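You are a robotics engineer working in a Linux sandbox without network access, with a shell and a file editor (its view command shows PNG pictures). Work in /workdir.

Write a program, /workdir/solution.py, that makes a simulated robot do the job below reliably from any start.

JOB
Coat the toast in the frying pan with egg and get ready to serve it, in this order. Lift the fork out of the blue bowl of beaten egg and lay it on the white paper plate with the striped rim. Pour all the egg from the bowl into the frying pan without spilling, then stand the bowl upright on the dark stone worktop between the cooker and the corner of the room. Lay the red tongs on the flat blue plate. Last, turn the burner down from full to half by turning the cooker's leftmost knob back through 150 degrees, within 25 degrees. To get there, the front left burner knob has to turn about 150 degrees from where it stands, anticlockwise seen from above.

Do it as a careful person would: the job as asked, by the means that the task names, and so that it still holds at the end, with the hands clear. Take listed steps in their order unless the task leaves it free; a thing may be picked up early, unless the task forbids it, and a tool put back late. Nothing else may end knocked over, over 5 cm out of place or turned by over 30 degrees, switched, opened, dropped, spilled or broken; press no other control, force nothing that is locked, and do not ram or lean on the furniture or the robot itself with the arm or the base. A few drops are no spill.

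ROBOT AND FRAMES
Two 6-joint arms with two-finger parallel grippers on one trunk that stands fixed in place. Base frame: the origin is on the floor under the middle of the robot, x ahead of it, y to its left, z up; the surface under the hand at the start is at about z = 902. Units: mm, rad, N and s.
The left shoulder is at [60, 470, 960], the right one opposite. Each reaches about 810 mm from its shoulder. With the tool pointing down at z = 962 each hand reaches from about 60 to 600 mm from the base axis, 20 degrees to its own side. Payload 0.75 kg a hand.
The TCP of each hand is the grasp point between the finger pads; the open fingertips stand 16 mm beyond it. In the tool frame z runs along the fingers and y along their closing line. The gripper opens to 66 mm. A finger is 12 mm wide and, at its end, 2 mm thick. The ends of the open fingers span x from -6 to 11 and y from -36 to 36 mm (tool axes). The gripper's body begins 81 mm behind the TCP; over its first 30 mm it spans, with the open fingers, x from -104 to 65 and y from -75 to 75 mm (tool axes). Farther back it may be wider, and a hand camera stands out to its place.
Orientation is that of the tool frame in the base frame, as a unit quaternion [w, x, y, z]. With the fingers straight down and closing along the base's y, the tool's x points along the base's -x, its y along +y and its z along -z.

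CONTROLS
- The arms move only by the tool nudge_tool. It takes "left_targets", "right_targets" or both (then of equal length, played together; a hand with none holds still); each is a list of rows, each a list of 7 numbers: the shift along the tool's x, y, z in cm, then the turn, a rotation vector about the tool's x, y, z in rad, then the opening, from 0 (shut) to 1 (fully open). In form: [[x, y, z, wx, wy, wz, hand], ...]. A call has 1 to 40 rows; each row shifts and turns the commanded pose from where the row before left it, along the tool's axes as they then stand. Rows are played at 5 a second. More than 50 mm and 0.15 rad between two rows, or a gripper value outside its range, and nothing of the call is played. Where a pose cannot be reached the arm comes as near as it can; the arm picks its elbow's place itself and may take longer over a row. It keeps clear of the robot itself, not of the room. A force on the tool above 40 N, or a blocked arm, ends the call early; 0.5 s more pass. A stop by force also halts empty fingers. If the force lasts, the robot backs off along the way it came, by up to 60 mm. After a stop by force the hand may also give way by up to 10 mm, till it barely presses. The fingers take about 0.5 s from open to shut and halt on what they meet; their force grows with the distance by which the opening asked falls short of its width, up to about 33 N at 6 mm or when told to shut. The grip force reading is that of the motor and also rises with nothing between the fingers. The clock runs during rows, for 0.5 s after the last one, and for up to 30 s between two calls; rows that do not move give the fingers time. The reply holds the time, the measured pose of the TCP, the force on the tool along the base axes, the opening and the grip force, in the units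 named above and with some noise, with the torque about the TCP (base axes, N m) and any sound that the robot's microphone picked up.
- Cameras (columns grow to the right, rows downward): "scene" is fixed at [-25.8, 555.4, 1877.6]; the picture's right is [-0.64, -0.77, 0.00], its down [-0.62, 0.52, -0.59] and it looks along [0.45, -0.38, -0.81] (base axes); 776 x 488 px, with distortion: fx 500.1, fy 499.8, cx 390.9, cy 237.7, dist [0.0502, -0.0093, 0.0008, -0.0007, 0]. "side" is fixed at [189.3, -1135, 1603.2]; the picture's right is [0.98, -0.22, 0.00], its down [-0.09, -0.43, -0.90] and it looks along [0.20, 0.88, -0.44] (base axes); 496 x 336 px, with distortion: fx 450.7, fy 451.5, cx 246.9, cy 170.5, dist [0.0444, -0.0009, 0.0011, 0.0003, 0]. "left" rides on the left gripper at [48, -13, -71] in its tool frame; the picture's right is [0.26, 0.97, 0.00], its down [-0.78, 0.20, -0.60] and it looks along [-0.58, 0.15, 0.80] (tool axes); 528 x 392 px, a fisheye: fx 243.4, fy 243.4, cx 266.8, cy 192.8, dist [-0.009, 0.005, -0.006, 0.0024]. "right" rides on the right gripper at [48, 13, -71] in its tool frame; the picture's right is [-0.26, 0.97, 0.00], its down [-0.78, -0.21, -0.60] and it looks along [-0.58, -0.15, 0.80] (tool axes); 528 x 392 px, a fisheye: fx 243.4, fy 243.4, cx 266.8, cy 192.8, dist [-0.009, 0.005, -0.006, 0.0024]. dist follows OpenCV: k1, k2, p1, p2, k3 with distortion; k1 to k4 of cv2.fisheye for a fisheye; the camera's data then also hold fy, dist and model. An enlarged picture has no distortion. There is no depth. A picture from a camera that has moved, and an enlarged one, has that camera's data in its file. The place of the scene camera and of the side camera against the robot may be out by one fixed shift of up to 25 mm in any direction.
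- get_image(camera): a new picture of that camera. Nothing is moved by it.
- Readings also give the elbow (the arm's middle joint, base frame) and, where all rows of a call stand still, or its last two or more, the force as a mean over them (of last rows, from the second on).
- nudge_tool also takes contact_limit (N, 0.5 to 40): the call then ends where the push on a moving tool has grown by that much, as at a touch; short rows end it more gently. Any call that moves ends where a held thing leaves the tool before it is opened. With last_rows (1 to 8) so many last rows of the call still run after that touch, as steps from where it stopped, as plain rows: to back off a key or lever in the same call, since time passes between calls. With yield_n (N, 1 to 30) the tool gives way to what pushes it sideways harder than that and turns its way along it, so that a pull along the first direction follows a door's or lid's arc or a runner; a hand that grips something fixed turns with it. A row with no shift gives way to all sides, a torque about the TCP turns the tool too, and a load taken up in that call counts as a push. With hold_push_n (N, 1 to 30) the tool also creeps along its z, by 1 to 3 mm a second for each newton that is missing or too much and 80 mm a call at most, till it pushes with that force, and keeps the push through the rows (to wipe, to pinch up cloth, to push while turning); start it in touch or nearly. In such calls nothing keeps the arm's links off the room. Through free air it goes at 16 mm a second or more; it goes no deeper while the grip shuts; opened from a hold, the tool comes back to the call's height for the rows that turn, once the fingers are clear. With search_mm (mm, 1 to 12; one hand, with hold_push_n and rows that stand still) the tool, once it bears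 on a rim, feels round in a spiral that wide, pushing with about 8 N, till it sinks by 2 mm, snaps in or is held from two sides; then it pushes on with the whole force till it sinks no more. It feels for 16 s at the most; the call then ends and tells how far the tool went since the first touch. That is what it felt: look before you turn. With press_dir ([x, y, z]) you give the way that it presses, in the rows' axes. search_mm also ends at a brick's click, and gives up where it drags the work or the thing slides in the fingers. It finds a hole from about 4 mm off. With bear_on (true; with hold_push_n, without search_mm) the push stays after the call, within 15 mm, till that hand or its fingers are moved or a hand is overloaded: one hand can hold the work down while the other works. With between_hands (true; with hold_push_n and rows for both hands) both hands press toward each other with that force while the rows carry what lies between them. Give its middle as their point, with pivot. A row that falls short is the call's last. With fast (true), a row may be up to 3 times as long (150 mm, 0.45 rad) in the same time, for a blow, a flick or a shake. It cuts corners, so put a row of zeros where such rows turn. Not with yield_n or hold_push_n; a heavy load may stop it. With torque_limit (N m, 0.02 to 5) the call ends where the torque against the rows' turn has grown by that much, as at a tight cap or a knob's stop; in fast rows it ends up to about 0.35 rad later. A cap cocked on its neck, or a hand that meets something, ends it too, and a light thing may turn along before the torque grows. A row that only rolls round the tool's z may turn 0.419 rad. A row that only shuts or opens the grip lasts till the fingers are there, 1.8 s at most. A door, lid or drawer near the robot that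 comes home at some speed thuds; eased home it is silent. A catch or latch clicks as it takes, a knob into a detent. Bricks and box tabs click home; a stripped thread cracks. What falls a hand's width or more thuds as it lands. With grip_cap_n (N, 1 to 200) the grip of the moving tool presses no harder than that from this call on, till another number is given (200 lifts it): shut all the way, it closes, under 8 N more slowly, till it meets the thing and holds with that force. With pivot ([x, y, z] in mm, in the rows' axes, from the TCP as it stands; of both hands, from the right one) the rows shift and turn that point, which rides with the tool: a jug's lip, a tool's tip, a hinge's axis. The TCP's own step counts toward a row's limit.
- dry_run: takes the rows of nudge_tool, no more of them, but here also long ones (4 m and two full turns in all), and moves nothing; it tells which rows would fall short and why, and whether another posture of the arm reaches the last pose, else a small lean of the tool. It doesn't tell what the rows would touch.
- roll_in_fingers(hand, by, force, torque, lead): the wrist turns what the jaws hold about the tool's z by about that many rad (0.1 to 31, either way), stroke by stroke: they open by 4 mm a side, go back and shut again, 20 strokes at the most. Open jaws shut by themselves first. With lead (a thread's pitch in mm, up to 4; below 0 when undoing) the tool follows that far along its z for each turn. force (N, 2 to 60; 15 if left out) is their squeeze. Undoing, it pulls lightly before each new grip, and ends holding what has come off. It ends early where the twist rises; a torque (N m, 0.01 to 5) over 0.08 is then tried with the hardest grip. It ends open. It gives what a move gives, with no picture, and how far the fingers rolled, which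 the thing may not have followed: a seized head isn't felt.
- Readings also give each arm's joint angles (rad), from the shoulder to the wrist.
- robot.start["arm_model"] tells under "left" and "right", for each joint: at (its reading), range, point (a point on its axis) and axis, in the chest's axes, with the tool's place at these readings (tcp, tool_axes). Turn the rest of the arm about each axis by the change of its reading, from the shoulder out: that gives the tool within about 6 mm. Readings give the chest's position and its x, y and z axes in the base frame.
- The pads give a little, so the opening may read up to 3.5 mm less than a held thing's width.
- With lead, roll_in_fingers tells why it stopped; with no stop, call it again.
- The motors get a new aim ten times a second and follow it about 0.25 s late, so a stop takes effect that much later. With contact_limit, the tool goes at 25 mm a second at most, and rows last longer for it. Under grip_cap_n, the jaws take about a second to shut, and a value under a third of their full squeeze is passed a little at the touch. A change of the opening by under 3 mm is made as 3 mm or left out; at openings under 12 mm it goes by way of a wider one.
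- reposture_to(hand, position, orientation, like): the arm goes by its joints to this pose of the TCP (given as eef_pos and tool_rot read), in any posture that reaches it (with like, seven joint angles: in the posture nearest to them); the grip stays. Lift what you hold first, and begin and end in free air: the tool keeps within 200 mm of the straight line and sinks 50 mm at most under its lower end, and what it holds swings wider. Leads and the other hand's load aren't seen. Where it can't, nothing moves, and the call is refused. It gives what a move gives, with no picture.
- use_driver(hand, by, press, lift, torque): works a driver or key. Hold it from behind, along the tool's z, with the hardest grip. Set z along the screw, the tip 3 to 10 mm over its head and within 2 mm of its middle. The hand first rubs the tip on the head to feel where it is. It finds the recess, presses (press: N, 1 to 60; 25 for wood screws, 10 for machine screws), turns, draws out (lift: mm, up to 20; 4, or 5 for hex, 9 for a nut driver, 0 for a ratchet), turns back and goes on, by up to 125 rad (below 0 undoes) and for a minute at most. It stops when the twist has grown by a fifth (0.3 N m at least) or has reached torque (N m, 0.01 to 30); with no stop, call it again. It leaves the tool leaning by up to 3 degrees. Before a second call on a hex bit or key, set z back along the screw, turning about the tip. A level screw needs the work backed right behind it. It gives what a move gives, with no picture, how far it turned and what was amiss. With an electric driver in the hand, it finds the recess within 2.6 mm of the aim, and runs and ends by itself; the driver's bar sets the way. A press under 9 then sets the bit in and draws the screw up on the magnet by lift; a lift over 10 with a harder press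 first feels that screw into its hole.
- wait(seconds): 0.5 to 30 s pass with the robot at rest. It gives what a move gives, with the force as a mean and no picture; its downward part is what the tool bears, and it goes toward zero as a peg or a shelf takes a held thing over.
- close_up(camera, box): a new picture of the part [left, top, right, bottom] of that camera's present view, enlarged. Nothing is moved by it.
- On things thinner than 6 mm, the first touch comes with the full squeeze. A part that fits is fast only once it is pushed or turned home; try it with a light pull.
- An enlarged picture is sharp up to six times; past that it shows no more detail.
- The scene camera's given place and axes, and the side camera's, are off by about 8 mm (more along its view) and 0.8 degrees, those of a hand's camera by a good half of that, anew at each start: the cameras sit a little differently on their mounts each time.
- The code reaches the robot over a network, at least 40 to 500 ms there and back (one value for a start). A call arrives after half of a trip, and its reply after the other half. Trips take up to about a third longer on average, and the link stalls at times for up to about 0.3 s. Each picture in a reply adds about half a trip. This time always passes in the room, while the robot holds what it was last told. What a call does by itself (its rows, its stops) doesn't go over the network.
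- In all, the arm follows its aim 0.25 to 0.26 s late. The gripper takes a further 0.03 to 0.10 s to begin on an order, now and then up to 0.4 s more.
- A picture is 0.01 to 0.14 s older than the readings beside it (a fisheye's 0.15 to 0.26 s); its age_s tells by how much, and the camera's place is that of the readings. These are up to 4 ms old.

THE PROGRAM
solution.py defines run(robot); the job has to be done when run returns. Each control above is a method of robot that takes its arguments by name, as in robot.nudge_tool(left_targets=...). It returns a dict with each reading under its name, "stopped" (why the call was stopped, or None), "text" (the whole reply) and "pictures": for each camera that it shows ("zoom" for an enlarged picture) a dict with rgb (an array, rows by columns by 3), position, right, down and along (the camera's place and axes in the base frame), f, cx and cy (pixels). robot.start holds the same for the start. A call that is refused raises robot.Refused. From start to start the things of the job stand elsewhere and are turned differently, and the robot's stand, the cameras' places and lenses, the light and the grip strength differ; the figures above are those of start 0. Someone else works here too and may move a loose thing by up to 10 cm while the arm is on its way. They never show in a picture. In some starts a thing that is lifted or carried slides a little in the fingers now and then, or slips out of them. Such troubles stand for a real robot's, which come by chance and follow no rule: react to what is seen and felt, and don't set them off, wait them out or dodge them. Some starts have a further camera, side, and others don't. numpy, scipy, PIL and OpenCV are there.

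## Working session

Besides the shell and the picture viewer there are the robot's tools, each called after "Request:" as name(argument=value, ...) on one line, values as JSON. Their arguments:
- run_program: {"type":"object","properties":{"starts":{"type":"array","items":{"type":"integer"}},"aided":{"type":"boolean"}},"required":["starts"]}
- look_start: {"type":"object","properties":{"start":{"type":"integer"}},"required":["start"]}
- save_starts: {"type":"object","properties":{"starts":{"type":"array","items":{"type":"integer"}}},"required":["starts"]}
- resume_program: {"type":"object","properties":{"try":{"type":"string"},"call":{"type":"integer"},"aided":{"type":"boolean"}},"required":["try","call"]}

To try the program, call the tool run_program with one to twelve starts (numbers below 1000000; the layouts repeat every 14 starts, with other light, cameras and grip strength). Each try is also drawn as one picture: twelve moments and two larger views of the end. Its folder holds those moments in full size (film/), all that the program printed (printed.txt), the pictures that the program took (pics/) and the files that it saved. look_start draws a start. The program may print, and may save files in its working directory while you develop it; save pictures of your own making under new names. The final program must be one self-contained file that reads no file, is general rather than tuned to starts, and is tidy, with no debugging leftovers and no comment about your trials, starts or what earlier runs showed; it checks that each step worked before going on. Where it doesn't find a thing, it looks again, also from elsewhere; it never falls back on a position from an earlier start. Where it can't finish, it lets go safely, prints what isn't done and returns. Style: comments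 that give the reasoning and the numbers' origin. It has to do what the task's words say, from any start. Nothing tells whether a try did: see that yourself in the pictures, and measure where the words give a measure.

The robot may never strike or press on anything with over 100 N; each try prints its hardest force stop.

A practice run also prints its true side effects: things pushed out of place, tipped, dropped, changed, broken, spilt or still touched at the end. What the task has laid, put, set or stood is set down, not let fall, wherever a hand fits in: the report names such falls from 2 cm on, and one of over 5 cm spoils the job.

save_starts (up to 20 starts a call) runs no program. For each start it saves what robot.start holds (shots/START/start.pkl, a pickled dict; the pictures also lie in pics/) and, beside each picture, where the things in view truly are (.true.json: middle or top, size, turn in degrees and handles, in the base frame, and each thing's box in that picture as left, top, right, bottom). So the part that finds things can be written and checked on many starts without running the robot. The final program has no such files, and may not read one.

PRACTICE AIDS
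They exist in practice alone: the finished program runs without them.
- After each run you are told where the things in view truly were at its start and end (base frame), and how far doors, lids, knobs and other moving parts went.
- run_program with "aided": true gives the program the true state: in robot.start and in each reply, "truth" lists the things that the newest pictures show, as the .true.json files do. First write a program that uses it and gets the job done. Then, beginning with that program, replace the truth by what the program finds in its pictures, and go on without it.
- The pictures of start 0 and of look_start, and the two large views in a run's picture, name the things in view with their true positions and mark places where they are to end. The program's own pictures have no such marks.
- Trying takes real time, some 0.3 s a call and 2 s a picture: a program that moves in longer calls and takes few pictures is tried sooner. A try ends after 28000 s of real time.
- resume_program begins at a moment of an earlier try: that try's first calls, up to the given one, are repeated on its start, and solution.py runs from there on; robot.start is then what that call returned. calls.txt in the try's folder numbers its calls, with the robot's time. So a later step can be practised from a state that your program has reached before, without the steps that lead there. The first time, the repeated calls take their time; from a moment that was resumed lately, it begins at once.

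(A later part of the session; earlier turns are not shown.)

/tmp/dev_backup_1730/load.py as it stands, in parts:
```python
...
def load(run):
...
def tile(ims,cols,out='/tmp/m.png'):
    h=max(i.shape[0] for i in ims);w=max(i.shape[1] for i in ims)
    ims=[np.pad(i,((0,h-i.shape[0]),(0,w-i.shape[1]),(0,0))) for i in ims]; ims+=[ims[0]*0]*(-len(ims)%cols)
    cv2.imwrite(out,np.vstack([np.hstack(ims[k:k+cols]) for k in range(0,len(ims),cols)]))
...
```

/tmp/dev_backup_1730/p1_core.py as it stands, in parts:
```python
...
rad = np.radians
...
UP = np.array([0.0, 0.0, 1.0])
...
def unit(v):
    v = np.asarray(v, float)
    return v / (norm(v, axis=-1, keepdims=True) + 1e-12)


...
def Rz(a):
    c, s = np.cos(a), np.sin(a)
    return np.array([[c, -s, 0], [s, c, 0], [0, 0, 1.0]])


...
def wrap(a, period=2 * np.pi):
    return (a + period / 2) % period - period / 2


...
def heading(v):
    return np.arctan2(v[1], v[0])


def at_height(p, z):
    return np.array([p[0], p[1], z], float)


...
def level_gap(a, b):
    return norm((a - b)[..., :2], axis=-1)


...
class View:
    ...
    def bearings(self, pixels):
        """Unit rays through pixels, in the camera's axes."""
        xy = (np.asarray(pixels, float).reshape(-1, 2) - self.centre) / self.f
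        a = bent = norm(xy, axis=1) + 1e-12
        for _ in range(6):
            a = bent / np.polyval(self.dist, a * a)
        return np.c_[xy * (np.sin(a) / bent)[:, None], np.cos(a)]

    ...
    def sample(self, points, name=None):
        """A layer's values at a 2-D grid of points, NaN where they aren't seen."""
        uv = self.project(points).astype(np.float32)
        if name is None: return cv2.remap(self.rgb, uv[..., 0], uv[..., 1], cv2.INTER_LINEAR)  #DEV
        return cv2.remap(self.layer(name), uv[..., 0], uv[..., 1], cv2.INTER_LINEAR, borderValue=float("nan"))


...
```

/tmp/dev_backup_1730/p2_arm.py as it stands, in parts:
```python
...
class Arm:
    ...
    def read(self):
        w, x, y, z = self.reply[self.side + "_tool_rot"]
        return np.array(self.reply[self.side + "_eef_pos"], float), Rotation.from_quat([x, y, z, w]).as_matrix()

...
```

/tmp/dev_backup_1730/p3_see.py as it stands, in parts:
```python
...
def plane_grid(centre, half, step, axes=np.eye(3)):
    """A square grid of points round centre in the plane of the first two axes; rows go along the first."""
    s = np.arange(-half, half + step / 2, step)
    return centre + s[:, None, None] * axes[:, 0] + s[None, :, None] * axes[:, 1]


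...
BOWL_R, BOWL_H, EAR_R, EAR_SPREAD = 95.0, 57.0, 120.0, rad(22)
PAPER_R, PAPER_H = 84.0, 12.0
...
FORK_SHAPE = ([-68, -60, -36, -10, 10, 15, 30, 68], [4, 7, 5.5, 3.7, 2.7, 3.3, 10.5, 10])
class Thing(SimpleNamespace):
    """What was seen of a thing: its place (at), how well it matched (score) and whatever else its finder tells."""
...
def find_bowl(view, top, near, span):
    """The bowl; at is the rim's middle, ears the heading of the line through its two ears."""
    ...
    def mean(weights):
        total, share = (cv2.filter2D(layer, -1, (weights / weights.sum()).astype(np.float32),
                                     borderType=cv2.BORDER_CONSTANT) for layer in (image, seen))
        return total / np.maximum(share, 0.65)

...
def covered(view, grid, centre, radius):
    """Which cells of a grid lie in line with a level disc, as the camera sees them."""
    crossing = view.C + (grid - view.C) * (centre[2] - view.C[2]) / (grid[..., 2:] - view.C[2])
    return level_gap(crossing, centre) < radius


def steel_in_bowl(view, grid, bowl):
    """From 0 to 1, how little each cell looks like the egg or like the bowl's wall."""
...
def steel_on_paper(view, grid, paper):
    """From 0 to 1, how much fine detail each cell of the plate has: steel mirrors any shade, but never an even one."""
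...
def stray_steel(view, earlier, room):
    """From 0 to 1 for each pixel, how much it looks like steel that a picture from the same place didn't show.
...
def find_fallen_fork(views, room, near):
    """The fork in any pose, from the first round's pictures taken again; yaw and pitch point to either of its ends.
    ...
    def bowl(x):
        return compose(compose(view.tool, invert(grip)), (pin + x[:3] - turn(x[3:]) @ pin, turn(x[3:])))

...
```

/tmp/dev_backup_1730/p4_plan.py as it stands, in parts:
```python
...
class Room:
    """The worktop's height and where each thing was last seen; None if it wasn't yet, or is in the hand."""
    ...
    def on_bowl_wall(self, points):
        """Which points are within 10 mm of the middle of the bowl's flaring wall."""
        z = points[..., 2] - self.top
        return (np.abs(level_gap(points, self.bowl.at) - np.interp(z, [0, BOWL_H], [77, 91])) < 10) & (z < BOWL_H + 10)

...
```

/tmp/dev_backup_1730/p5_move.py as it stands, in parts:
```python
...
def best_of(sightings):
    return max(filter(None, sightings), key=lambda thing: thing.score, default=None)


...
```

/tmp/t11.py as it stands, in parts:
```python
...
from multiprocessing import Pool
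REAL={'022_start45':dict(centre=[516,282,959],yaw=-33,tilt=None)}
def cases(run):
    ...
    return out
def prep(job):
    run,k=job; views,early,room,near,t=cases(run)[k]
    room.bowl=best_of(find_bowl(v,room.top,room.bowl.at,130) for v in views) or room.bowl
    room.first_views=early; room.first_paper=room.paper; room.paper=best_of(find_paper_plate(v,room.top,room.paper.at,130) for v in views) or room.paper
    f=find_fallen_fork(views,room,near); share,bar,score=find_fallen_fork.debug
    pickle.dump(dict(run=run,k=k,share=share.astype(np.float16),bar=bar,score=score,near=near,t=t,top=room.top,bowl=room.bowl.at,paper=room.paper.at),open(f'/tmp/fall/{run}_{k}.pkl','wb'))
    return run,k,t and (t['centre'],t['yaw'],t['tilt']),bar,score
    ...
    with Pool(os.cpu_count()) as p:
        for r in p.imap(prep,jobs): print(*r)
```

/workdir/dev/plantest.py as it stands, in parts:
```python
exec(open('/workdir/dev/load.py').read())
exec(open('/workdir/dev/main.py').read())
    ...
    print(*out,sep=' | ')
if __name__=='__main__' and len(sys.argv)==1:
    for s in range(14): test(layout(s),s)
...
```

```bash
cd /workdir && cat > /tmp/t12.py <<'E'
exec(open('/workdir/dev/load.py').read())
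from multiprocessing import Pool
def fit(share,room,near,seed=0,P={}):
    corner, along, chance = at_height(near - 200, room.top), np.linspace(-64, 64, 33), np.random.default_rng(seed)
    space = corner + 2.0 * np.indices((200, 200, 48)).transpose(1, 2, 3, 0)
    arch = np.interp(along, [-66, 20, 66], [-16, 5, -16])[:, None]
    def line(forks):
        way = unit(forks[:, None, 3:6]); back = unit(np.cross(np.cross(way, forks[:, None, 6:]), way))
        return forks[:, None, :3] + along[:, None] * way + arch * back
    def rating(forks):
        points, aside = line(forks), unit(np.cross(UP, forks[:, None, 3:6]))
        def beside(gap):
            return sum(ndimage.map_coordinates(share, (points + s * gap * aside - corner).T / 2, order=1).T for s in (-1, 1))
        z, on_wall = points[..., 2] - room.top, room.on_bowl_wall(points)
        in_solid, on_rim = ((z < P.get('floor',-2)) | on_wall & (z < BOWL_H - 12)).sum(1), (on_wall & (z > BOWL_H - 12)).any(1)
        afloat = (z.min(1) - P.get('low',10)).clip(0) + (z.max(1) - 32 - (BOWL_H-P.get('jut',0)) * on_rim).clip(0) + 5 * on_rim
        shown = np.average(beside(2) - P.get('fl',1)*beside(17), 1, 1 - (along / P.get('mid',110)) ** 2) / 2
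        too_far = (level_gap(forks[:, :3], near) - 90).clip(0)
        return shown - in_solid / 20 - afloat / 50 - too_far / 200
    ridge = (share - ndimage.uniform_filter(share, (15, 15, 1))).ravel()
    N=P.get('N',60000)
    seeds = space.reshape(-1, 3)[chance.choice(ridge.argsort()[-2000:], N)]
    forks = np.c_[np.zeros((N,3)), 60*unit(chance.normal(size=seeds.shape) * [1, 1, 0.3]), 20*unit(chance.normal(size=seeds.shape))]
    forks[:, :3] = seeds - line(forks)[np.arange(N), chance.integers(0, 33, N)]
    for spread in P.get('sp',(8, 8, 8, 4, 4, 4, 2, 2, 1)):
        forks = forks[rating(forks).argsort()[-P.get('keep',100):]]
        forks = np.vstack([forks, np.repeat(forks, 100, 0) + spread * chance.normal(size=(100 * len(forks), 9))])
    r=rating(forks); f=forks[r.argmax()]
    return f,r.max(),line(f[None])[0]
def one(a):
    fn,P=a; d=pickle.load(open(fn,'rb')); room=Room(); room.top=d['top']; room.bowl=Thing(at=d['bowl']); t=d['t']
    t0=time.time(); f,s,L=fit(d['share'].astype(np.float32),room,d['near'],P.get('seed',0),P); w=unit(f[3:6]); b=unit(np.cross(np.cross(w,f[6:]),w)); c=f[:3]-5.5*b
    if not t: return f"{d['run']} {f[:3]} {w} {b} {s:.2f}",0,0
    R=Rz(rad(t['yaw'])); e=R.T@(c-t['centre']); o=R.T@(d['bar'][:3]-t['centre']); dy=np.degrees(wrap(heading(w)-rad(t['yaw']))); oy=np.degrees(wrap(heading(d['bar'][3:])-rad(t['yaw']),np.pi))
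    good=abs(e[0])<18 and abs(e[1])<9 and abs(wrap(dy,180))<14; og=abs(o[0])<18 and abs(o[1])<9 and abs(oy)<14
    return f"{d['run']}_{d['k']} {s:.2f} e={e.round(0)} dy={dy:.0f} pitch={-np.degrees(np.arcsin(w[2])):.0f} tilt={np.degrees(np.arccos(b[2])):.0f}/{t['tilt']} {'' if good else 'BAD'} | old {d['score']:.2f} {o.round(0)} {oy:.0f} p={np.degrees(np.arcsin(abs(unit(d['bar'][3:])[2]))):.0f} {'' if og else 'BAD'} r={level_gap(np.array(t['centre']),d['bowl']):.0f} {time.time()-t0:.0f}s",good,og
if __name__=='__main__':
    P=eval(sys.argv[1]) if len(sys.argv)>1 else {}
    with Pool(2) as p: R=p.map(one,[(f,P) for f in sorted(glob.glob('/tmp/fall/*.pkl'))])
    for r in R:
        if len(sys.argv)<3 or not r[1]: print(r[0])
    print(sum(r[1] for r in R),sum(r[2] for r in R),len(R))
E
time python3 /tmp/t12.py
```

```text
018_start15_0 0.66 e=[-5.  0. -0.] dy=-0 pitch=1 tilt=9/0  | old 0.63 [-13.  -1.   2.] 0 p=2  r=160 2s
018_start16_0 0.62 e=[-9.  0.  6.] dy=-6 pitch=-11 tilt=39/33  | old 0.58 [-31.   2.   2.] -10 p=12 BAD r=174 2s
018_start16_1 0.59 e=[-14.  -3.  13.] dy=172 pitch=14 tilt=33/1  | old 0.55 [-1. -3. 11.] -4 p=6  r=173 2s
018_start20_0 0.20 e=[ 7. -6. 20.] dy=10 pitch=14 tilt=15/169  | old 0.16 [ 7. 17. 18.] -19 p=5 BAD r=24 2s
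018_start20_1 0.44 e=[-60. 115.  44.] dy=50 pitch=44 tilt=44/111 BAD | old 0.36 [-70. 109.  41.] 33 p=27 BAD r=47 2s
018_start21_0 0.57 e=[-1. -0.  1.] dy=0 pitch=25 tilt=25/25  | old 0.47 [-11.  -1.   1.] 2 p=24  r=51 2s
018_start24_0 0.57 e=[-3. -1. -3.] dy=-0 pitch=-24 tilt=25/26  | old 0.50 [-9. -2.  1.] -1 p=37  r=112 2s
018_start24_1 0.38 e=[24. 52.  2.] dy=-113 pitch=-23 tilt=30/27 BAD | old 0.31 [-27.  60. -31.] 10 p=0 BAD r=99 2s
018_start26_0 0.63 e=[-5. -1.  0.] dy=5 pitch=2 tilt=11/0  | old 0.55 [-6. -1.  1.] 3 p=6  r=151 2s
018_start27_0 0.83 e=[-2. -2.  1.] dy=-1 pitch=-11 tilt=167/169  | old 0.79 [-6. -1. -4.] 3 p=1  r=179 2s
018_start29_0 0.59 e=[ 3. -1.  1.] dy=3 pitch=7 tilt=17/0  | old 0.54 [ 5. -2.  4.] 2 p=10  r=7 2s
019_start16_0 0.45 e=[-9. -3.  8.] dy=-5 pitch=-8 tilt=18/1  | old 0.42 [-5. -0.  5.] -6 p=12  r=165 2s
019_start20_0 0.49 e=[6. 0. 4.] dy=3 pitch=7 tilt=9/0  | old 0.44 [ 6. -0.  5.] 3 p=5  r=4 2s
019_start24_0 0.56 e=[-9. -0.  1.] dy=3 pitch=29 tilt=31/28  | old 0.45 [-12.  -0.   4.] 4 p=28  r=62 2s
019_start30_0 0.28 e=[ -6. -13.  -3.] dy=-3 pitch=-1 tilt=71/0 BAD | old 0.26 [-6. -8. -6.] -3 p=1  r=159 2s
019_start30_1 0.28 e=[ -7. -12.  -4.] dy=-3 pitch=-5 tilt=88/0 BAD | old 0.25 [-55.  -3.  -7.] -16 p=0 BAD r=158 2s
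019_start31_0 0.68 e=[-2.  0.  0.] dy=2 pitch=0 tilt=4/0  | old 0.64 [-8.  0. -1.] 2 p=1  r=166 2s
019_start32_0 0.80 e=[-2.  1. -1.] dy=-2 pitch=-13 tilt=166/169  | old 0.75 [-7.  1. -5.] 2 p=1  r=141 2s
019_start32_1 0.74 e=[-4.  1. -1.] dy=-1 pitch=-13 tilt=166/169  | old 0.69 [-6.  1. -5.] 1 p=1  r=139 2s
019_start33_0 0.71 e=[-5. -1. -0.] dy=-4 pitch=-2 tilt=11/0  | old 0.67 [-8. -1. -3.] -3 p=0  r=159 2s
019_start34_0 0.11 e=[8. 6. 4.] dy=-5 pitch=-9 tilt=81/87  | old 0.08 [11. 16. 13.] -21 p=4 BAD r=17 2s
020_start20_0 0.43 e=[8. 2. 5.] dy=6 pitch=9 tilt=24/0  | old 0.40 [12.  0.  7.] 2 p=10  r=8 2s
020_start24_0 0.60 e=[-4. -3.  2.] dy=-4 pitch=-25 tilt=29/25  | old 0.53 [-10.  -2.   3.] -3 p=38  r=114 2s
020_start30_0 0.66 e=[-6.  0.  2.] dy=7 pitch=-28 tilt=36/26  | old 0.63 [-7. -0.  3.] 4 p=36  r=112 2s
020_start35_0 0.56 e=[4. 0. 4.] dy=2 pitch=8 tilt=8/0  | old 0.47 [ 7. -0.  7.] -0 p=9  r=10 2s
020_start36_0 0.65 e=[-17.  -5.  -5.] dy=-179 pitch=-10 tilt=137/131  | old 0.63 [-8. -3. -7.] -7 p=0  r=189 2s
020_start37_0 0.28 e=[ 8.  8. 15.] dy=-16 pitch=13 tilt=23/169 BAD | old 0.19 [ 6.  6. 13.] -11 p=4  r=23 2s
020_start37_1 0.46 e=[-36.  76.  30.] dy=32 pitch=27 tilt=55/169 BAD | old 0.36 [ -32. -106.   40.] -48 p=33 BAD r=13 2s
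021_start21_0 0.59 e=[-1. -1.  0.] dy=3 pitch=25 tilt=25/25  | old 0.49 [-13.  -2.   4.] 3 p=26  r=52 2s
021_start24_0 0.57 e=[-9. -1.  1.] dy=1 pitch=28 tilt=29/27  | old 0.47 [-14.  -1.   4.] 3 p=29  r=59 2s
021_start29_0 0.13 e=[11. -5. 11.] dy=4 pitch=6 tilt=29/87  | old 0.09 [ 4. -1.  4.] -1 p=11  r=5 2s
021_start29_1 0.13 e=[ 9. -2.  8.] dy=3 pitch=5 tilt=26/87  | old 0.08 [ 1. -2.  4.] 4 p=5  r=4 2s
021_start34_0 0.25 e=[ 11. -15.  19.] dy=26 pitch=15 tilt=22/169 BAD | old 0.21 [ 13. -14.  19.] 25 p=4 BAD r=17 2s
021_start34_1 0.25 e=[ 26. -30.  19.] dy=56 pitch=14 tilt=24/169 BAD | old 0.21 [ 13. -13.  18.] 24 p=5 BAD r=17 2s
021_start37_0 0.20 e=[-31.  -5.  -5.] dy=160 pitch=-11 tilt=141/87 BAD | old 0.17 [-31.  -2.  -6.] -21 p=0 BAD r=151 2s
022_start43 [519.  264.2 945.1] [ 1.  -0.  -0.3] [ 0.2 -0.2  0.9] 0.44
022_start45_0 0.39 e=[-23.   2.   7.] dy=-168 pitch=-41 tilt=48/None BAD | old 0.38 [-19.   3.   3.] 12 p=40 BAD r=53 2s
26 25 37
real	0m39.798s
user	1m8.580s
sys	0m3.965s
```

```bash
cd /workdir && cat > /tmp/t13.py <<'E'
exec(open('/tmp/t11.py').read().split("def prep")[0])
ims=[]
for run in ['020_start37','021_start34','018_start20','019_start34','021_start29','022_start43']:
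    views,early,room,near,t=cases(run)[0]
    room.bowl=best_of(find_bowl(v,room.top,room.bowl.at,130) for v in views) or room.bowl
    room.first_views=early; room.first_paper=room.paper
    for i in (4,5,6):
        v=views[i]; v.layers['steel']=stray_steel(v,early[i],room)
        g=plane_grid(at_height(room.bowl.at,room.top+22),85,0.7)[::-1,::-1]
        im=v.sample(g)[...,::-1].copy(); s=v.sample(g,'steel'); m=np.repeat((np.nan_to_num(s)*255).astype(np.uint8)[...,None],3,2); m[np.isnan(s)]=(80,0,0)
        cv2.putText(im,run,(0,12),0,0.45,(0,0,255)); ims+=[im,m]
tile(ims,6)
E
python3 /tmp/t13.py
```

```text
(no output)
```

View /tmp/m.png

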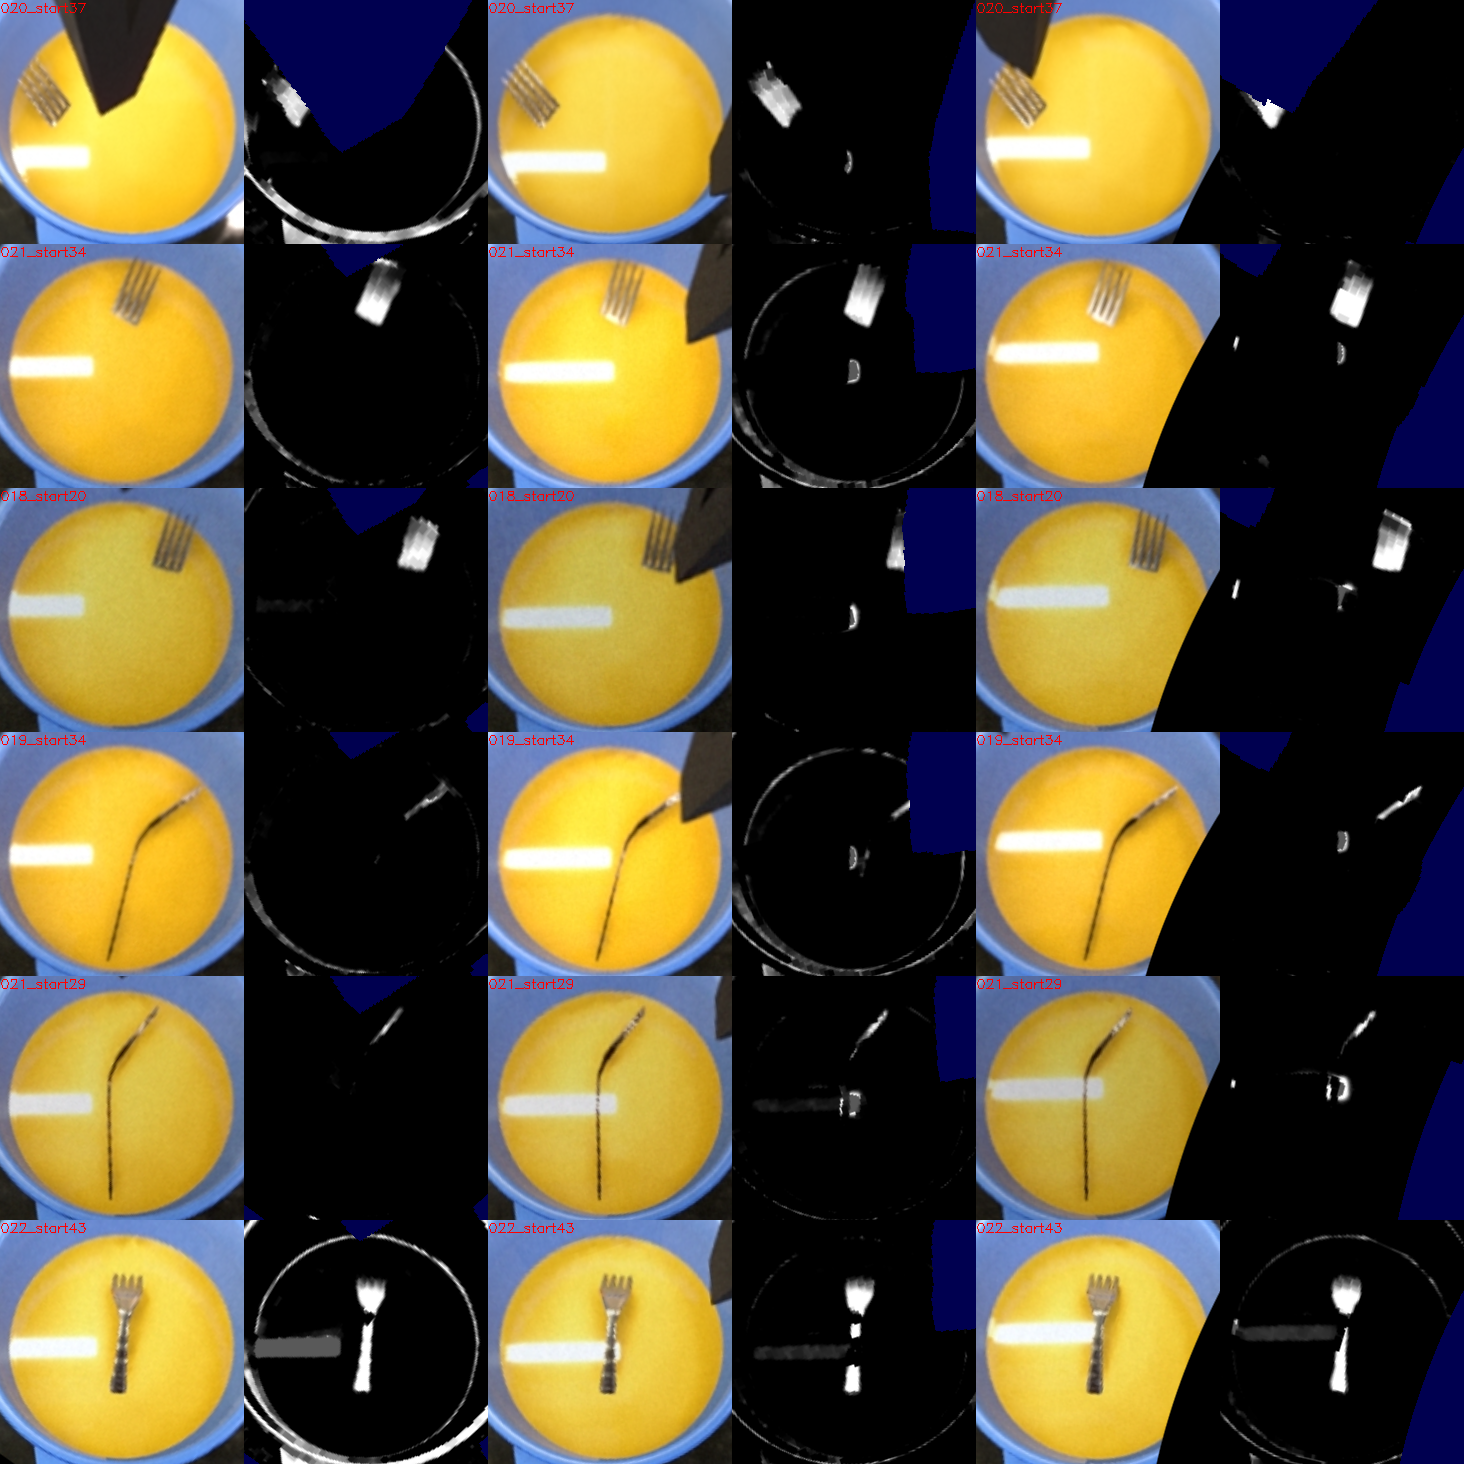

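```bash
cd /workdir && cat > /tmp/new_fall.py <<'E'
def stray_steel(view, earlier, room):
    rows, columns = np.indices(view.rgb.shape[:2])
    rays = view.bearings(np.dstack([columns, rows])).reshape(*rows.shape, 3) @ view.R.T
    ground = view.C + rays * (room.top + 15 - view.C[2]) / np.minimum(rays[..., 2:], -0.1)
    now = ndimage.gaussian_filter(view.sample(ground, "light"), 0.7)
    around = ndimage.grey_closing(np.nan_to_num(now), 7)
    thin = ndimage.grey_dilation(np.nan_to_num(np.clip((around - now) / (0.1 * around + 0.02) - 0.5, 0, 1)), 3)
    in_bowl = steel_in_bowl(view, ground, room.bowl)
    steel = np.where(np.isnan(in_bowl), np.nan, np.maximum(ndimage.grey_opening(np.nan_to_num(in_bowl), 4), thin))
    if earlier:
        before = ndimage.gaussian_filter(earlier.sample(ground, "light"), 0.7)
        low, high = ndimage.minimum_filter(before, 5), ndimage.maximum_filter(before, 5)  # the two fit within 2 pixels
        changed = np.clip(np.maximum(now - high, low - now) / 0.06 - 0.3, 0, 1)  # well above the grain
        streak = ndimage.maximum_filter(earlier.sample(ground, "white"), 9) > 0.72  # of a lamp
        changed[(level_gap(ground, room.bowl.at) < 70) & ~streak] = 1
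        steel = changed * np.nan_to_num(steel, nan=1)
        for paper in room.first_paper, room.paper:
            steel[covered(view, ground, paper.at, PAPER_R + 4) & ~covered(view, ground, room.bowl.at, BOWL_R)] = np.nan
    steel = np.fmax(steel, steel_on_paper(view, ground, room.paper))
    solid = ndimage.grey_closing(np.nan_to_num(steel), 4)  # joins the tines
    return np.where(np.isnan(steel + now), np.nan, solid).astype(np.float32)
E
python3 - <<'E'
s=open('/tmp/t11.py').read().replace("def prep(job):","exec(open('/tmp/new_fall.py').read())\ndef prep(job):")
s=s.replace("f=find_fallen_fork(views,room,near); share,bar,score=find_fallen_fork.debug","""corner=at_height(near - 200, room.top); space = corner + 2.0 * np.indices((200, 200, 48)).transpose(1, 2, 3, 0)
    for view, before in zip(views, room.first_views): view.layers["steel"] = stray_steel(view, before, room)
    votes = np.array([view.sample(space.reshape(200, -1, 3), "steel") for view in views])
    share = (np.nansum(votes, 0) / np.maximum(np.isfinite(votes).sum(0), 4)).reshape(space.shape[:3])
    old=pickle.load(open(f'/tmp/fall/{run}_{k}.pkl','rb')); bar,score=old['bar'],old['score']""").replace("for r in p.imap(prep,jobs): print(*r)","list(p.imap(prep,jobs))")
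open('/tmp/t11b.py','w').write(s)
s=open('/tmp/t13.py').read().replace("ims=[]","exec(open('/tmp/new_fall.py').read()); ims=[]").replace("'022_start43'","'022_start45'").replace("stray_steel(v,early[i],room)","stray_steel(v,early[i] if i!=5 else None,room)")
open('/tmp/t13.py','w').write(s)
E
python3 /tmp/t13.py; time python3 /tmp/t11b.py
```

```text
real	1m44.139s
user	3m4.407s
sys	0m15.514s
```

View /tmp/m.png

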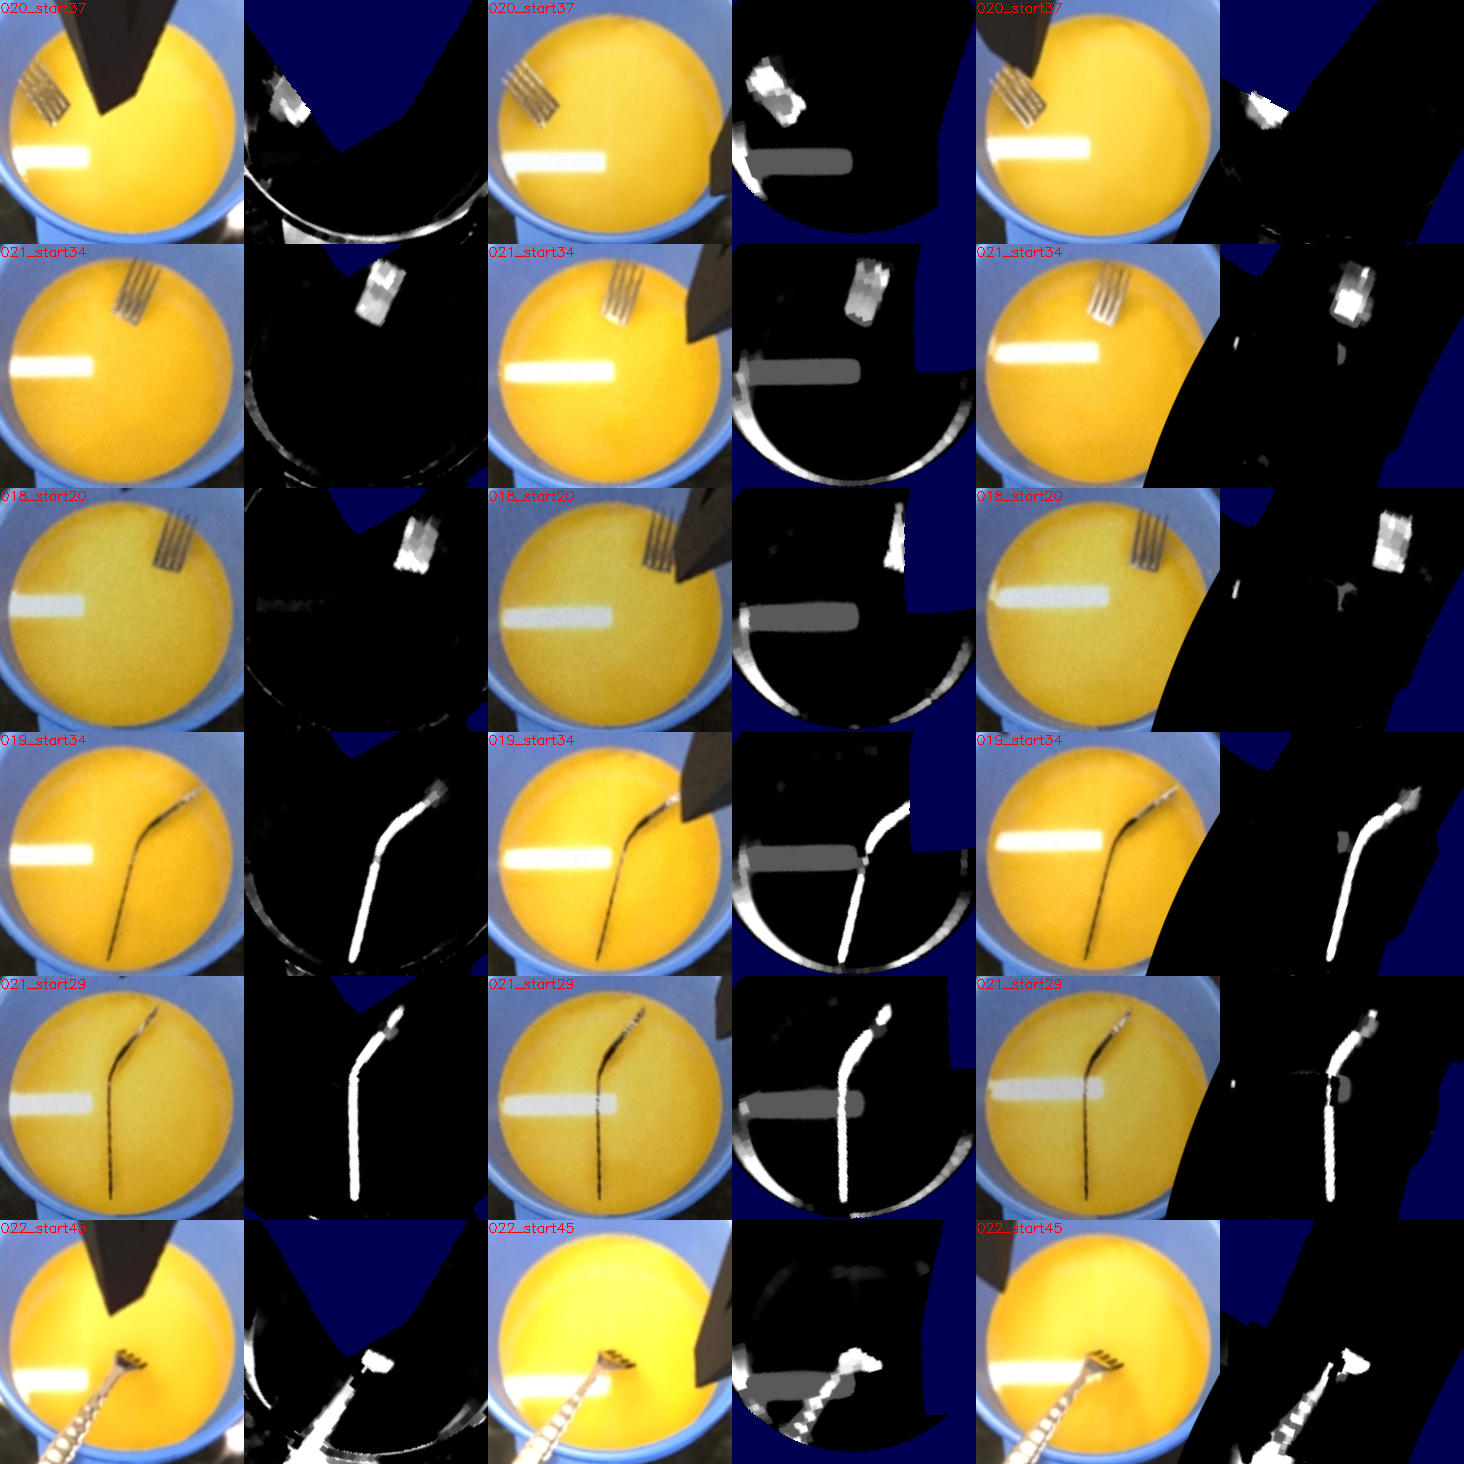

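```bash
cd /workdir && python3 - <<'E'
s=open('/tmp/t12.py').read()
i=s.index("    arch = np.interp"); j=s.index("def one(a)")
s=s[:i]+'''    arch, half = (np.interp(along, *outline)[:, None] for outline in (([-68, 15, 68], [-17, 4, -17]), FORK_SHAPE))
    def frame(forks):
        way = unit(forks[:, None, 3:6]); across = unit(np.cross(forks[:, None, 6:], way))
        return forks[:, None, :3] + along[:, None] * way + arch * np.cross(way, across), across
    def line(forks): return frame(forks)[0]
    def rating(forks):
        (points, across), aside = frame(forks), unit(np.cross(UP, forks[:, None, 3:6]))
        def both(offset):
            return sum(ndimage.map_coordinates(share, (points + s * offset - corner).T / 2, order=1).T for s in (-1, 1))/2
        z, on_wall = points[..., 2] - room.top, room.on_bowl_wall(points)
        in_solid = ((z < P.get('floor',-2)) | on_wall & (z < BOWL_H - P.get('rim',8))).sum(1)
        slack = np.where(level_gap(points, room.paper.at) < PAPER_R, 18, P.get('low',9))
        gap = (np.where(on_wall, z - BOWL_H + P.get('r2',3), z) - slack).clip(0)
        afloat = gap[:, :17].min(1) + gap[:, 16:].min(1)
        shown = np.average(both((half-P.get('ins',2))*across) - P.get('fl',1)*both((half+P.get('out',7))*aside), 1, 1 - (along / P.get('mid',1e9)) ** 2)
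        too_far = (level_gap(forks[:, :3], near) - 90).clip(0)
        return shown - in_solid / 20 - afloat / P.get('af',50) - too_far / 200 - P.get('up',0.05)*(z.max(1)>45)
    ridge = (share - ndimage.uniform_filter(share, (15, 15, 1))).ravel()
    N=P.get('N',60000)
    seeds = space.reshape(-1, 3)[chance.choice(ridge.argsort()[-2000:], N)]
    forks = np.c_[np.zeros((N,3)), 60*unit(chance.normal(size=seeds.shape) * [1, 1, 0.3]), 20*unit(chance.normal(size=seeds.shape))]
    forks[:, :3] = seeds - line(forks)[np.arange(N), chance.integers(0, 33, N)]
    for spread in P.get('sp',(8, 8, 8, 4, 4, 4, 2, 2, 1)):
        forks = forks[rating(forks).argsort()[-P.get('keep',100):]]
        forks = np.vstack([forks, np.repeat(forks, 100, 0) + spread * chance.normal(size=(100 * len(forks), 9))])
    r=rating(forks); f=forks[r.argmax()]
    return f,r.max(),line(f[None])[0]
'''+s[j:]
s=s.replace("room.bowl=Thing(at=d['bowl']);","room.bowl=Thing(at=d['bowl']); room.paper=Thing(at=d['paper']);").replace("c=f[:3]-5.5*b","c=f[:3]-6.5*b").replace("""| old {d['score']:.2f} {o.round(0)} {oy:.0f} p={np.degrees(np.arcsin(abs(unit(d['bar'][3:])[2]))):.0f} {'' if og else 'BAD'} ""","")
open('/tmp/t12.py','w').write(s)
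E
time python3 /tmp/t12.py
```

```text
018_start15_0 0.61 e=[-5. -1. -0.] dy=1 pitch=-0 tilt=8/0  r=160 3s
018_start16_0 0.50 e=[0. 1. 2.] dy=0 pitch=-0 tilt=37/33  r=174 3s
018_start16_1 0.44 e=[16. -3. 10.] dy=-6 pitch=-10 tilt=119/1  r=173 2s
018_start20_0 0.21 e=[ 26. -30.  33.] dy=-122 pitch=-36 tilt=71/169 BAD r=24 2s
018_start20_1 0.60 e=[-38. 123.  48.] dy=25 pitch=3 tilt=80/111 BAD r=47 2s
018_start21_0 0.66 e=[ 3. -1.  1.] dy=2 pitch=26 tilt=26/25  r=51 3s
018_start24_0 0.65 e=[ 2. -3.  1.] dy=-1 pitch=-24 tilt=26/26  r=112 3s
018_start24_1 0.51 e=[ 67. -87.  16.] dy=152 pitch=8 tilt=95/27 BAD r=99 2s
018_start26_0 0.55 e=[ 2. -2. -1.] dy=-0 pitch=-1 tilt=4/0  r=151 2s
018_start27_0 0.81 e=[ 0. -1.  0.] dy=1 pitch=-10 tilt=168/169  r=179 2s
018_start29_0 0.55 e=[ 8. -1. -3.] dy=2 pitch=4 tilt=27/0  r=7 2s
019_start16_0 0.38 e=[-5.  1.  2.] dy=-1 pitch=-3 tilt=4/1  r=165 2s
019_start20_0 0.45 e=[ 6.  1. -1.] dy=2 pitch=-0 tilt=22/0  r=4 2s
019_start24_0 0.66 e=[-1. -1. -2.] dy=-0 pitch=29 tilt=29/28  r=62 2s
019_start30_0 0.30 e=[ -8. -13.  -3.] dy=-3 pitch=-3 tilt=101/0 BAD r=159 3s
019_start30_1 0.31 e=[ -8. -12.  -1.] dy=-2 pitch=-5 tilt=96/0 BAD r=158 2s
019_start31_0 0.60 e=[-3. -1. -0.] dy=-1 pitch=0 tilt=4/0  r=166 2s
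019_start32_0 0.77 e=[ 1.  2. -1.] dy=-0 pitch=-13 tilt=162/169  r=141 2s
019_start32_1 0.71 e=[-0.  1. -1.] dy=0 pitch=-10 tilt=168/169  r=139 2s
019_start33_0 0.58 e=[-5. -3.  1.] dy=-8 pitch=-3 tilt=30/0  r=159 2s
019_start34_0 0.84 e=[5. 3. 3.] dy=2 pitch=-1 tilt=67/87  r=17 3s
020_start20_0 0.43 e=[ 5.  1. -0.] dy=1 pitch=-0 tilt=27/0  r=8 2s
020_start24_0 0.61 e=[ 0. -3.  3.] dy=-2 pitch=-24 tilt=33/25  r=114 2s
020_start30_0 0.68 e=[-0. -1.  2.] dy=1 pitch=-27 tilt=27/26  r=112 2s
020_start35_0 0.46 e=[ 5. -0.  2.] dy=1 pitch=1 tilt=1/0  r=10 3s
020_start36_0 0.51 e=[10. -2. -3.] dy=4 pitch=-7 tilt=126/131  r=189 2s
020_start37_0 0.24 e=[10. 14. 17.] dy=-23 pitch=18 tilt=19/169 BAD r=23 3s
020_start37_1 0.62 e=[-42.  61.  42.] dy=23 pitch=5 tilt=99/169 BAD r=13 3s
021_start21_0 0.65 e=[ 4. -1. -0.] dy=1 pitch=25 tilt=26/25  r=52 2s
021_start24_0 0.64 e=[-2. -2. -1.] dy=-1 pitch=29 tilt=29/27  r=59 3s
021_start29_0 0.80 e=[ 6.  2. -1.] dy=1 pitch=0 tilt=62/87  r=5 2s
021_start29_1 0.78 e=[ 6.  2. -1.] dy=2 pitch=0 tilt=64/87  r=4 2s
021_start34_0 0.19 e=[ 13. -15.   2.] dy=27 pitch=-12 tilt=110/169 BAD r=17 2s
021_start34_1 0.21 e=[-40. -87.  48.] dy=-26 pitch=0 tilt=122/169 BAD r=17 2s
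021_start37_0 0.17 e=[-8. -8. -2.] dy=-11 pitch=-6 tilt=113/87  r=151 2s
022_start43 [508.8 264.4 921.9] [-1.   0.2  0.2] [-0.3 -0.4 -0.9] 0.40
022_start45_0 0.47 e=[ 4. -0.  2.] dy=1 pitch=26 tilt=28/None  r=53 2s
27 25 37
real	0m47.211s
user	1m20.449s
sys	0m5.790s
```

```bash
cd /workdir && python3 - <<'E'
s=open('/tmp/t12.py').read()
a="        shown = np.average(both((half-P.get('ins',2))*across) - P.get('fl',1)*both((half+P.get('out',7))*aside), 1, 1 - (along / P.get('mid',1e9)) ** 2)\n"
assert a in s
s=s.replace(a,"""        sunk = (level_gap(points, room.bowl.at) < 80) & (z + np.abs(half * across)[..., 2] < P.get('egg',14))
        shown = (np.where(sunk, P.get('hid',0.2), both((half-P.get('ins',2))*across)) - P.get('fl',1)*both((half+P.get('out',7))*aside)).mean(1)
""")
open('/tmp/t12.py','w').write(s)
s=open('/tmp/new_fall.py').read()
s=s.replace("""        steel = changed * np.nan_to_num(steel, nan=1)
""","""        bluest = np.fmax(view.sample(ground, "blue"), earlier.sample(ground, "blue"))
        steel = changed * np.where(np.isnan(steel), np.where(ndimage.maximum_filter(bluest > 0.08, 3), np.nan, 1), steel)
""")
open('/tmp/new_fall.py','w').write(s)
E
python3 /tmp/t12.py '{}' 1; python3 /tmp/t11b.py; python3 /tmp/t12.py
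```

```text
018_start20_1 0.60 e=[-38. 123.  48.] dy=25 pitch=3 tilt=80/111 BAD r=47 3s
018_start24_1 0.51 e=[ 67. -87.  16.] dy=152 pitch=8 tilt=95/27 BAD r=99 2s
019_start30_0 0.30 e=[ -8. -13.  -3.] dy=-3 pitch=-3 tilt=101/0 BAD r=159 3s
019_start30_1 0.31 e=[ -8. -12.  -1.] dy=-2 pitch=-5 tilt=96/0 BAD r=158 3s
020_start37_1 0.62 e=[-42.  61.  42.] dy=23 pitch=5 tilt=99/169 BAD r=13 3s
021_start37_0 0.20 e=[   4. -154.   -8.] dy=-110 pitch=2 tilt=95/87 BAD r=151 3s
022_start43 [521.5 260.7 932. ] [ 1.  -0.1 -0. ] [-0.  -0.7  0.8] 0.44
30 25 37
018_start15_0 0.63 e=[-4. -0.  0.] dy=1 pitch=1 tilt=8/0  r=160 2s
018_start16_0 0.51 e=[0. 1. 2.] dy=-0 pitch=1 tilt=37/33  r=174 2s
018_start16_1 0.44 e=[ 4. -3.  8.] dy=0 pitch=2 tilt=9/1  r=173 2s
018_start20_0 0.32 e=[8. 4. 1.] dy=-4 pitch=-9 tilt=158/169  r=24 2s
018_start20_1 0.37 e=[-37.   9.  16.] dy=151 pitch=-24 tilt=111/111 BAD r=47 2s
018_start21_0 0.60 e=[ 5. -1. -0.] dy=1 pitch=26 tilt=26/25  r=51 2s
018_start24_0 0.61 e=[-0. -2. -1.] dy=-1 pitch=-24 tilt=25/26  r=112 2s
018_start24_1 0.40 e=[  27. -109.  -36.] dy=-10 pitch=-12 tilt=143/27 BAD r=99 3s
018_start26_0 0.57 e=[ 2. -1. -1.] dy=0 pitch=0 tilt=6/0  r=151 2s
018_start27_0 0.86 e=[ 1. -1.  0.] dy=1 pitch=-11 tilt=168/169  r=179 2s
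018_start29_0 0.59 e=[ 8. -0. -3.] dy=3 pitch=2 tilt=34/0  r=7 2s
019_start16_0 0.39 e=[-1.  1.  2.] dy=-2 pitch=-3 tilt=3/1  r=165 2s
019_start20_0 0.49 e=[ 4. -1.  4.] dy=3 pitch=-0 tilt=15/0  r=4 2s
019_start24_0 0.62 e=[-1. -2. -1.] dy=-2 pitch=28 tilt=28/28  r=62 2s
019_start30_0 0.30 e=[ -8. -13.  -3.] dy=-3 pitch=-3 tilt=101/0 BAD r=159 2s
019_start30_1 0.30 e=[ -8. -12.  -1.] dy=-2 pitch=-4 tilt=92/0 BAD r=158 2s
019_start31_0 0.60 e=[-3. -1.  0.] dy=-1 pitch=-0 tilt=9/0  r=166 2s
019_start32_0 0.81 e=[ 2.  2. -1.] dy=-1 pitch=-13 tilt=167/169  r=141 2s
019_start32_1 0.74 e=[-2.  1. -0.] dy=-1 pitch=-12 tilt=167/169  r=139 2s
019_start33_0 0.59 e=[-5. -3.  1.] dy=-8 pitch=-3 tilt=30/0  r=159 2s
019_start34_0 0.85 e=[5. 3. 3.] dy=3 pitch=0 tilt=74/87  r=17 2s
020_start20_0 0.47 e=[5. 2. 1.] dy=2 pitch=0 tilt=37/0  r=8 2s
020_start24_0 0.58 e=[-1. -3.  3.] dy=-1 pitch=-25 tilt=29/25  r=114 2s
020_start30_0 0.66 e=[-1. -1.  3.] dy=1 pitch=-28 tilt=28/26  r=112 2s
020_start35_0 0.48 e=[5. 1. 3.] dy=0 pitch=1 tilt=9/0  r=10 2s
020_start36_0 0.56 e=[ 9. -2. -3.] dy=3 pitch=-7 tilt=127/131  r=189 3s
020_start37_0 0.33 e=[ 8.  1. -4.] dy=-5 pitch=-8 tilt=131/169  r=23 2s
020_start37_1 0.33 e=[ 9. -1. -3.] dy=-4 pitch=-11 tilt=114/169  r=13 3s
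021_start21_0 0.57 e=[ 6. -1. -1.] dy=1 pitch=26 tilt=27/25  r=52 3s
021_start24_0 0.58 e=[-2. -2. -1.] dy=-4 pitch=27 tilt=27/27  r=59 3s
021_start29_0 0.80 e=[ 5.  1. -0.] dy=2 pitch=0 tilt=61/87  r=5 3s
021_start29_1 0.78 e=[ 6.  2. -0.] dy=2 pitch=0 tilt=63/87  r=4 3s
021_start34_0 0.32 e=[ 8.  4. -1.] dy=-1 pitch=-14 tilt=148/169  r=17 3s
021_start34_1 0.31 e=[6. 5. 6.] dy=-3 pitch=-7 tilt=165/169  r=17 3s
021_start37_0 0.17 e=[-8. -8. -1.] dy=-12 pitch=-7 tilt=117/87  r=151 3s
022_start43 [521.6 261.  932.8] [ 1.  -0.1  0. ] [-0.  -0.6  0.8] 0.44
022_start45_0 0.40 e=[ 8. -1.  1.] dy=-4 pitch=26 tilt=34/None  r=53 3s
32 25 37
```

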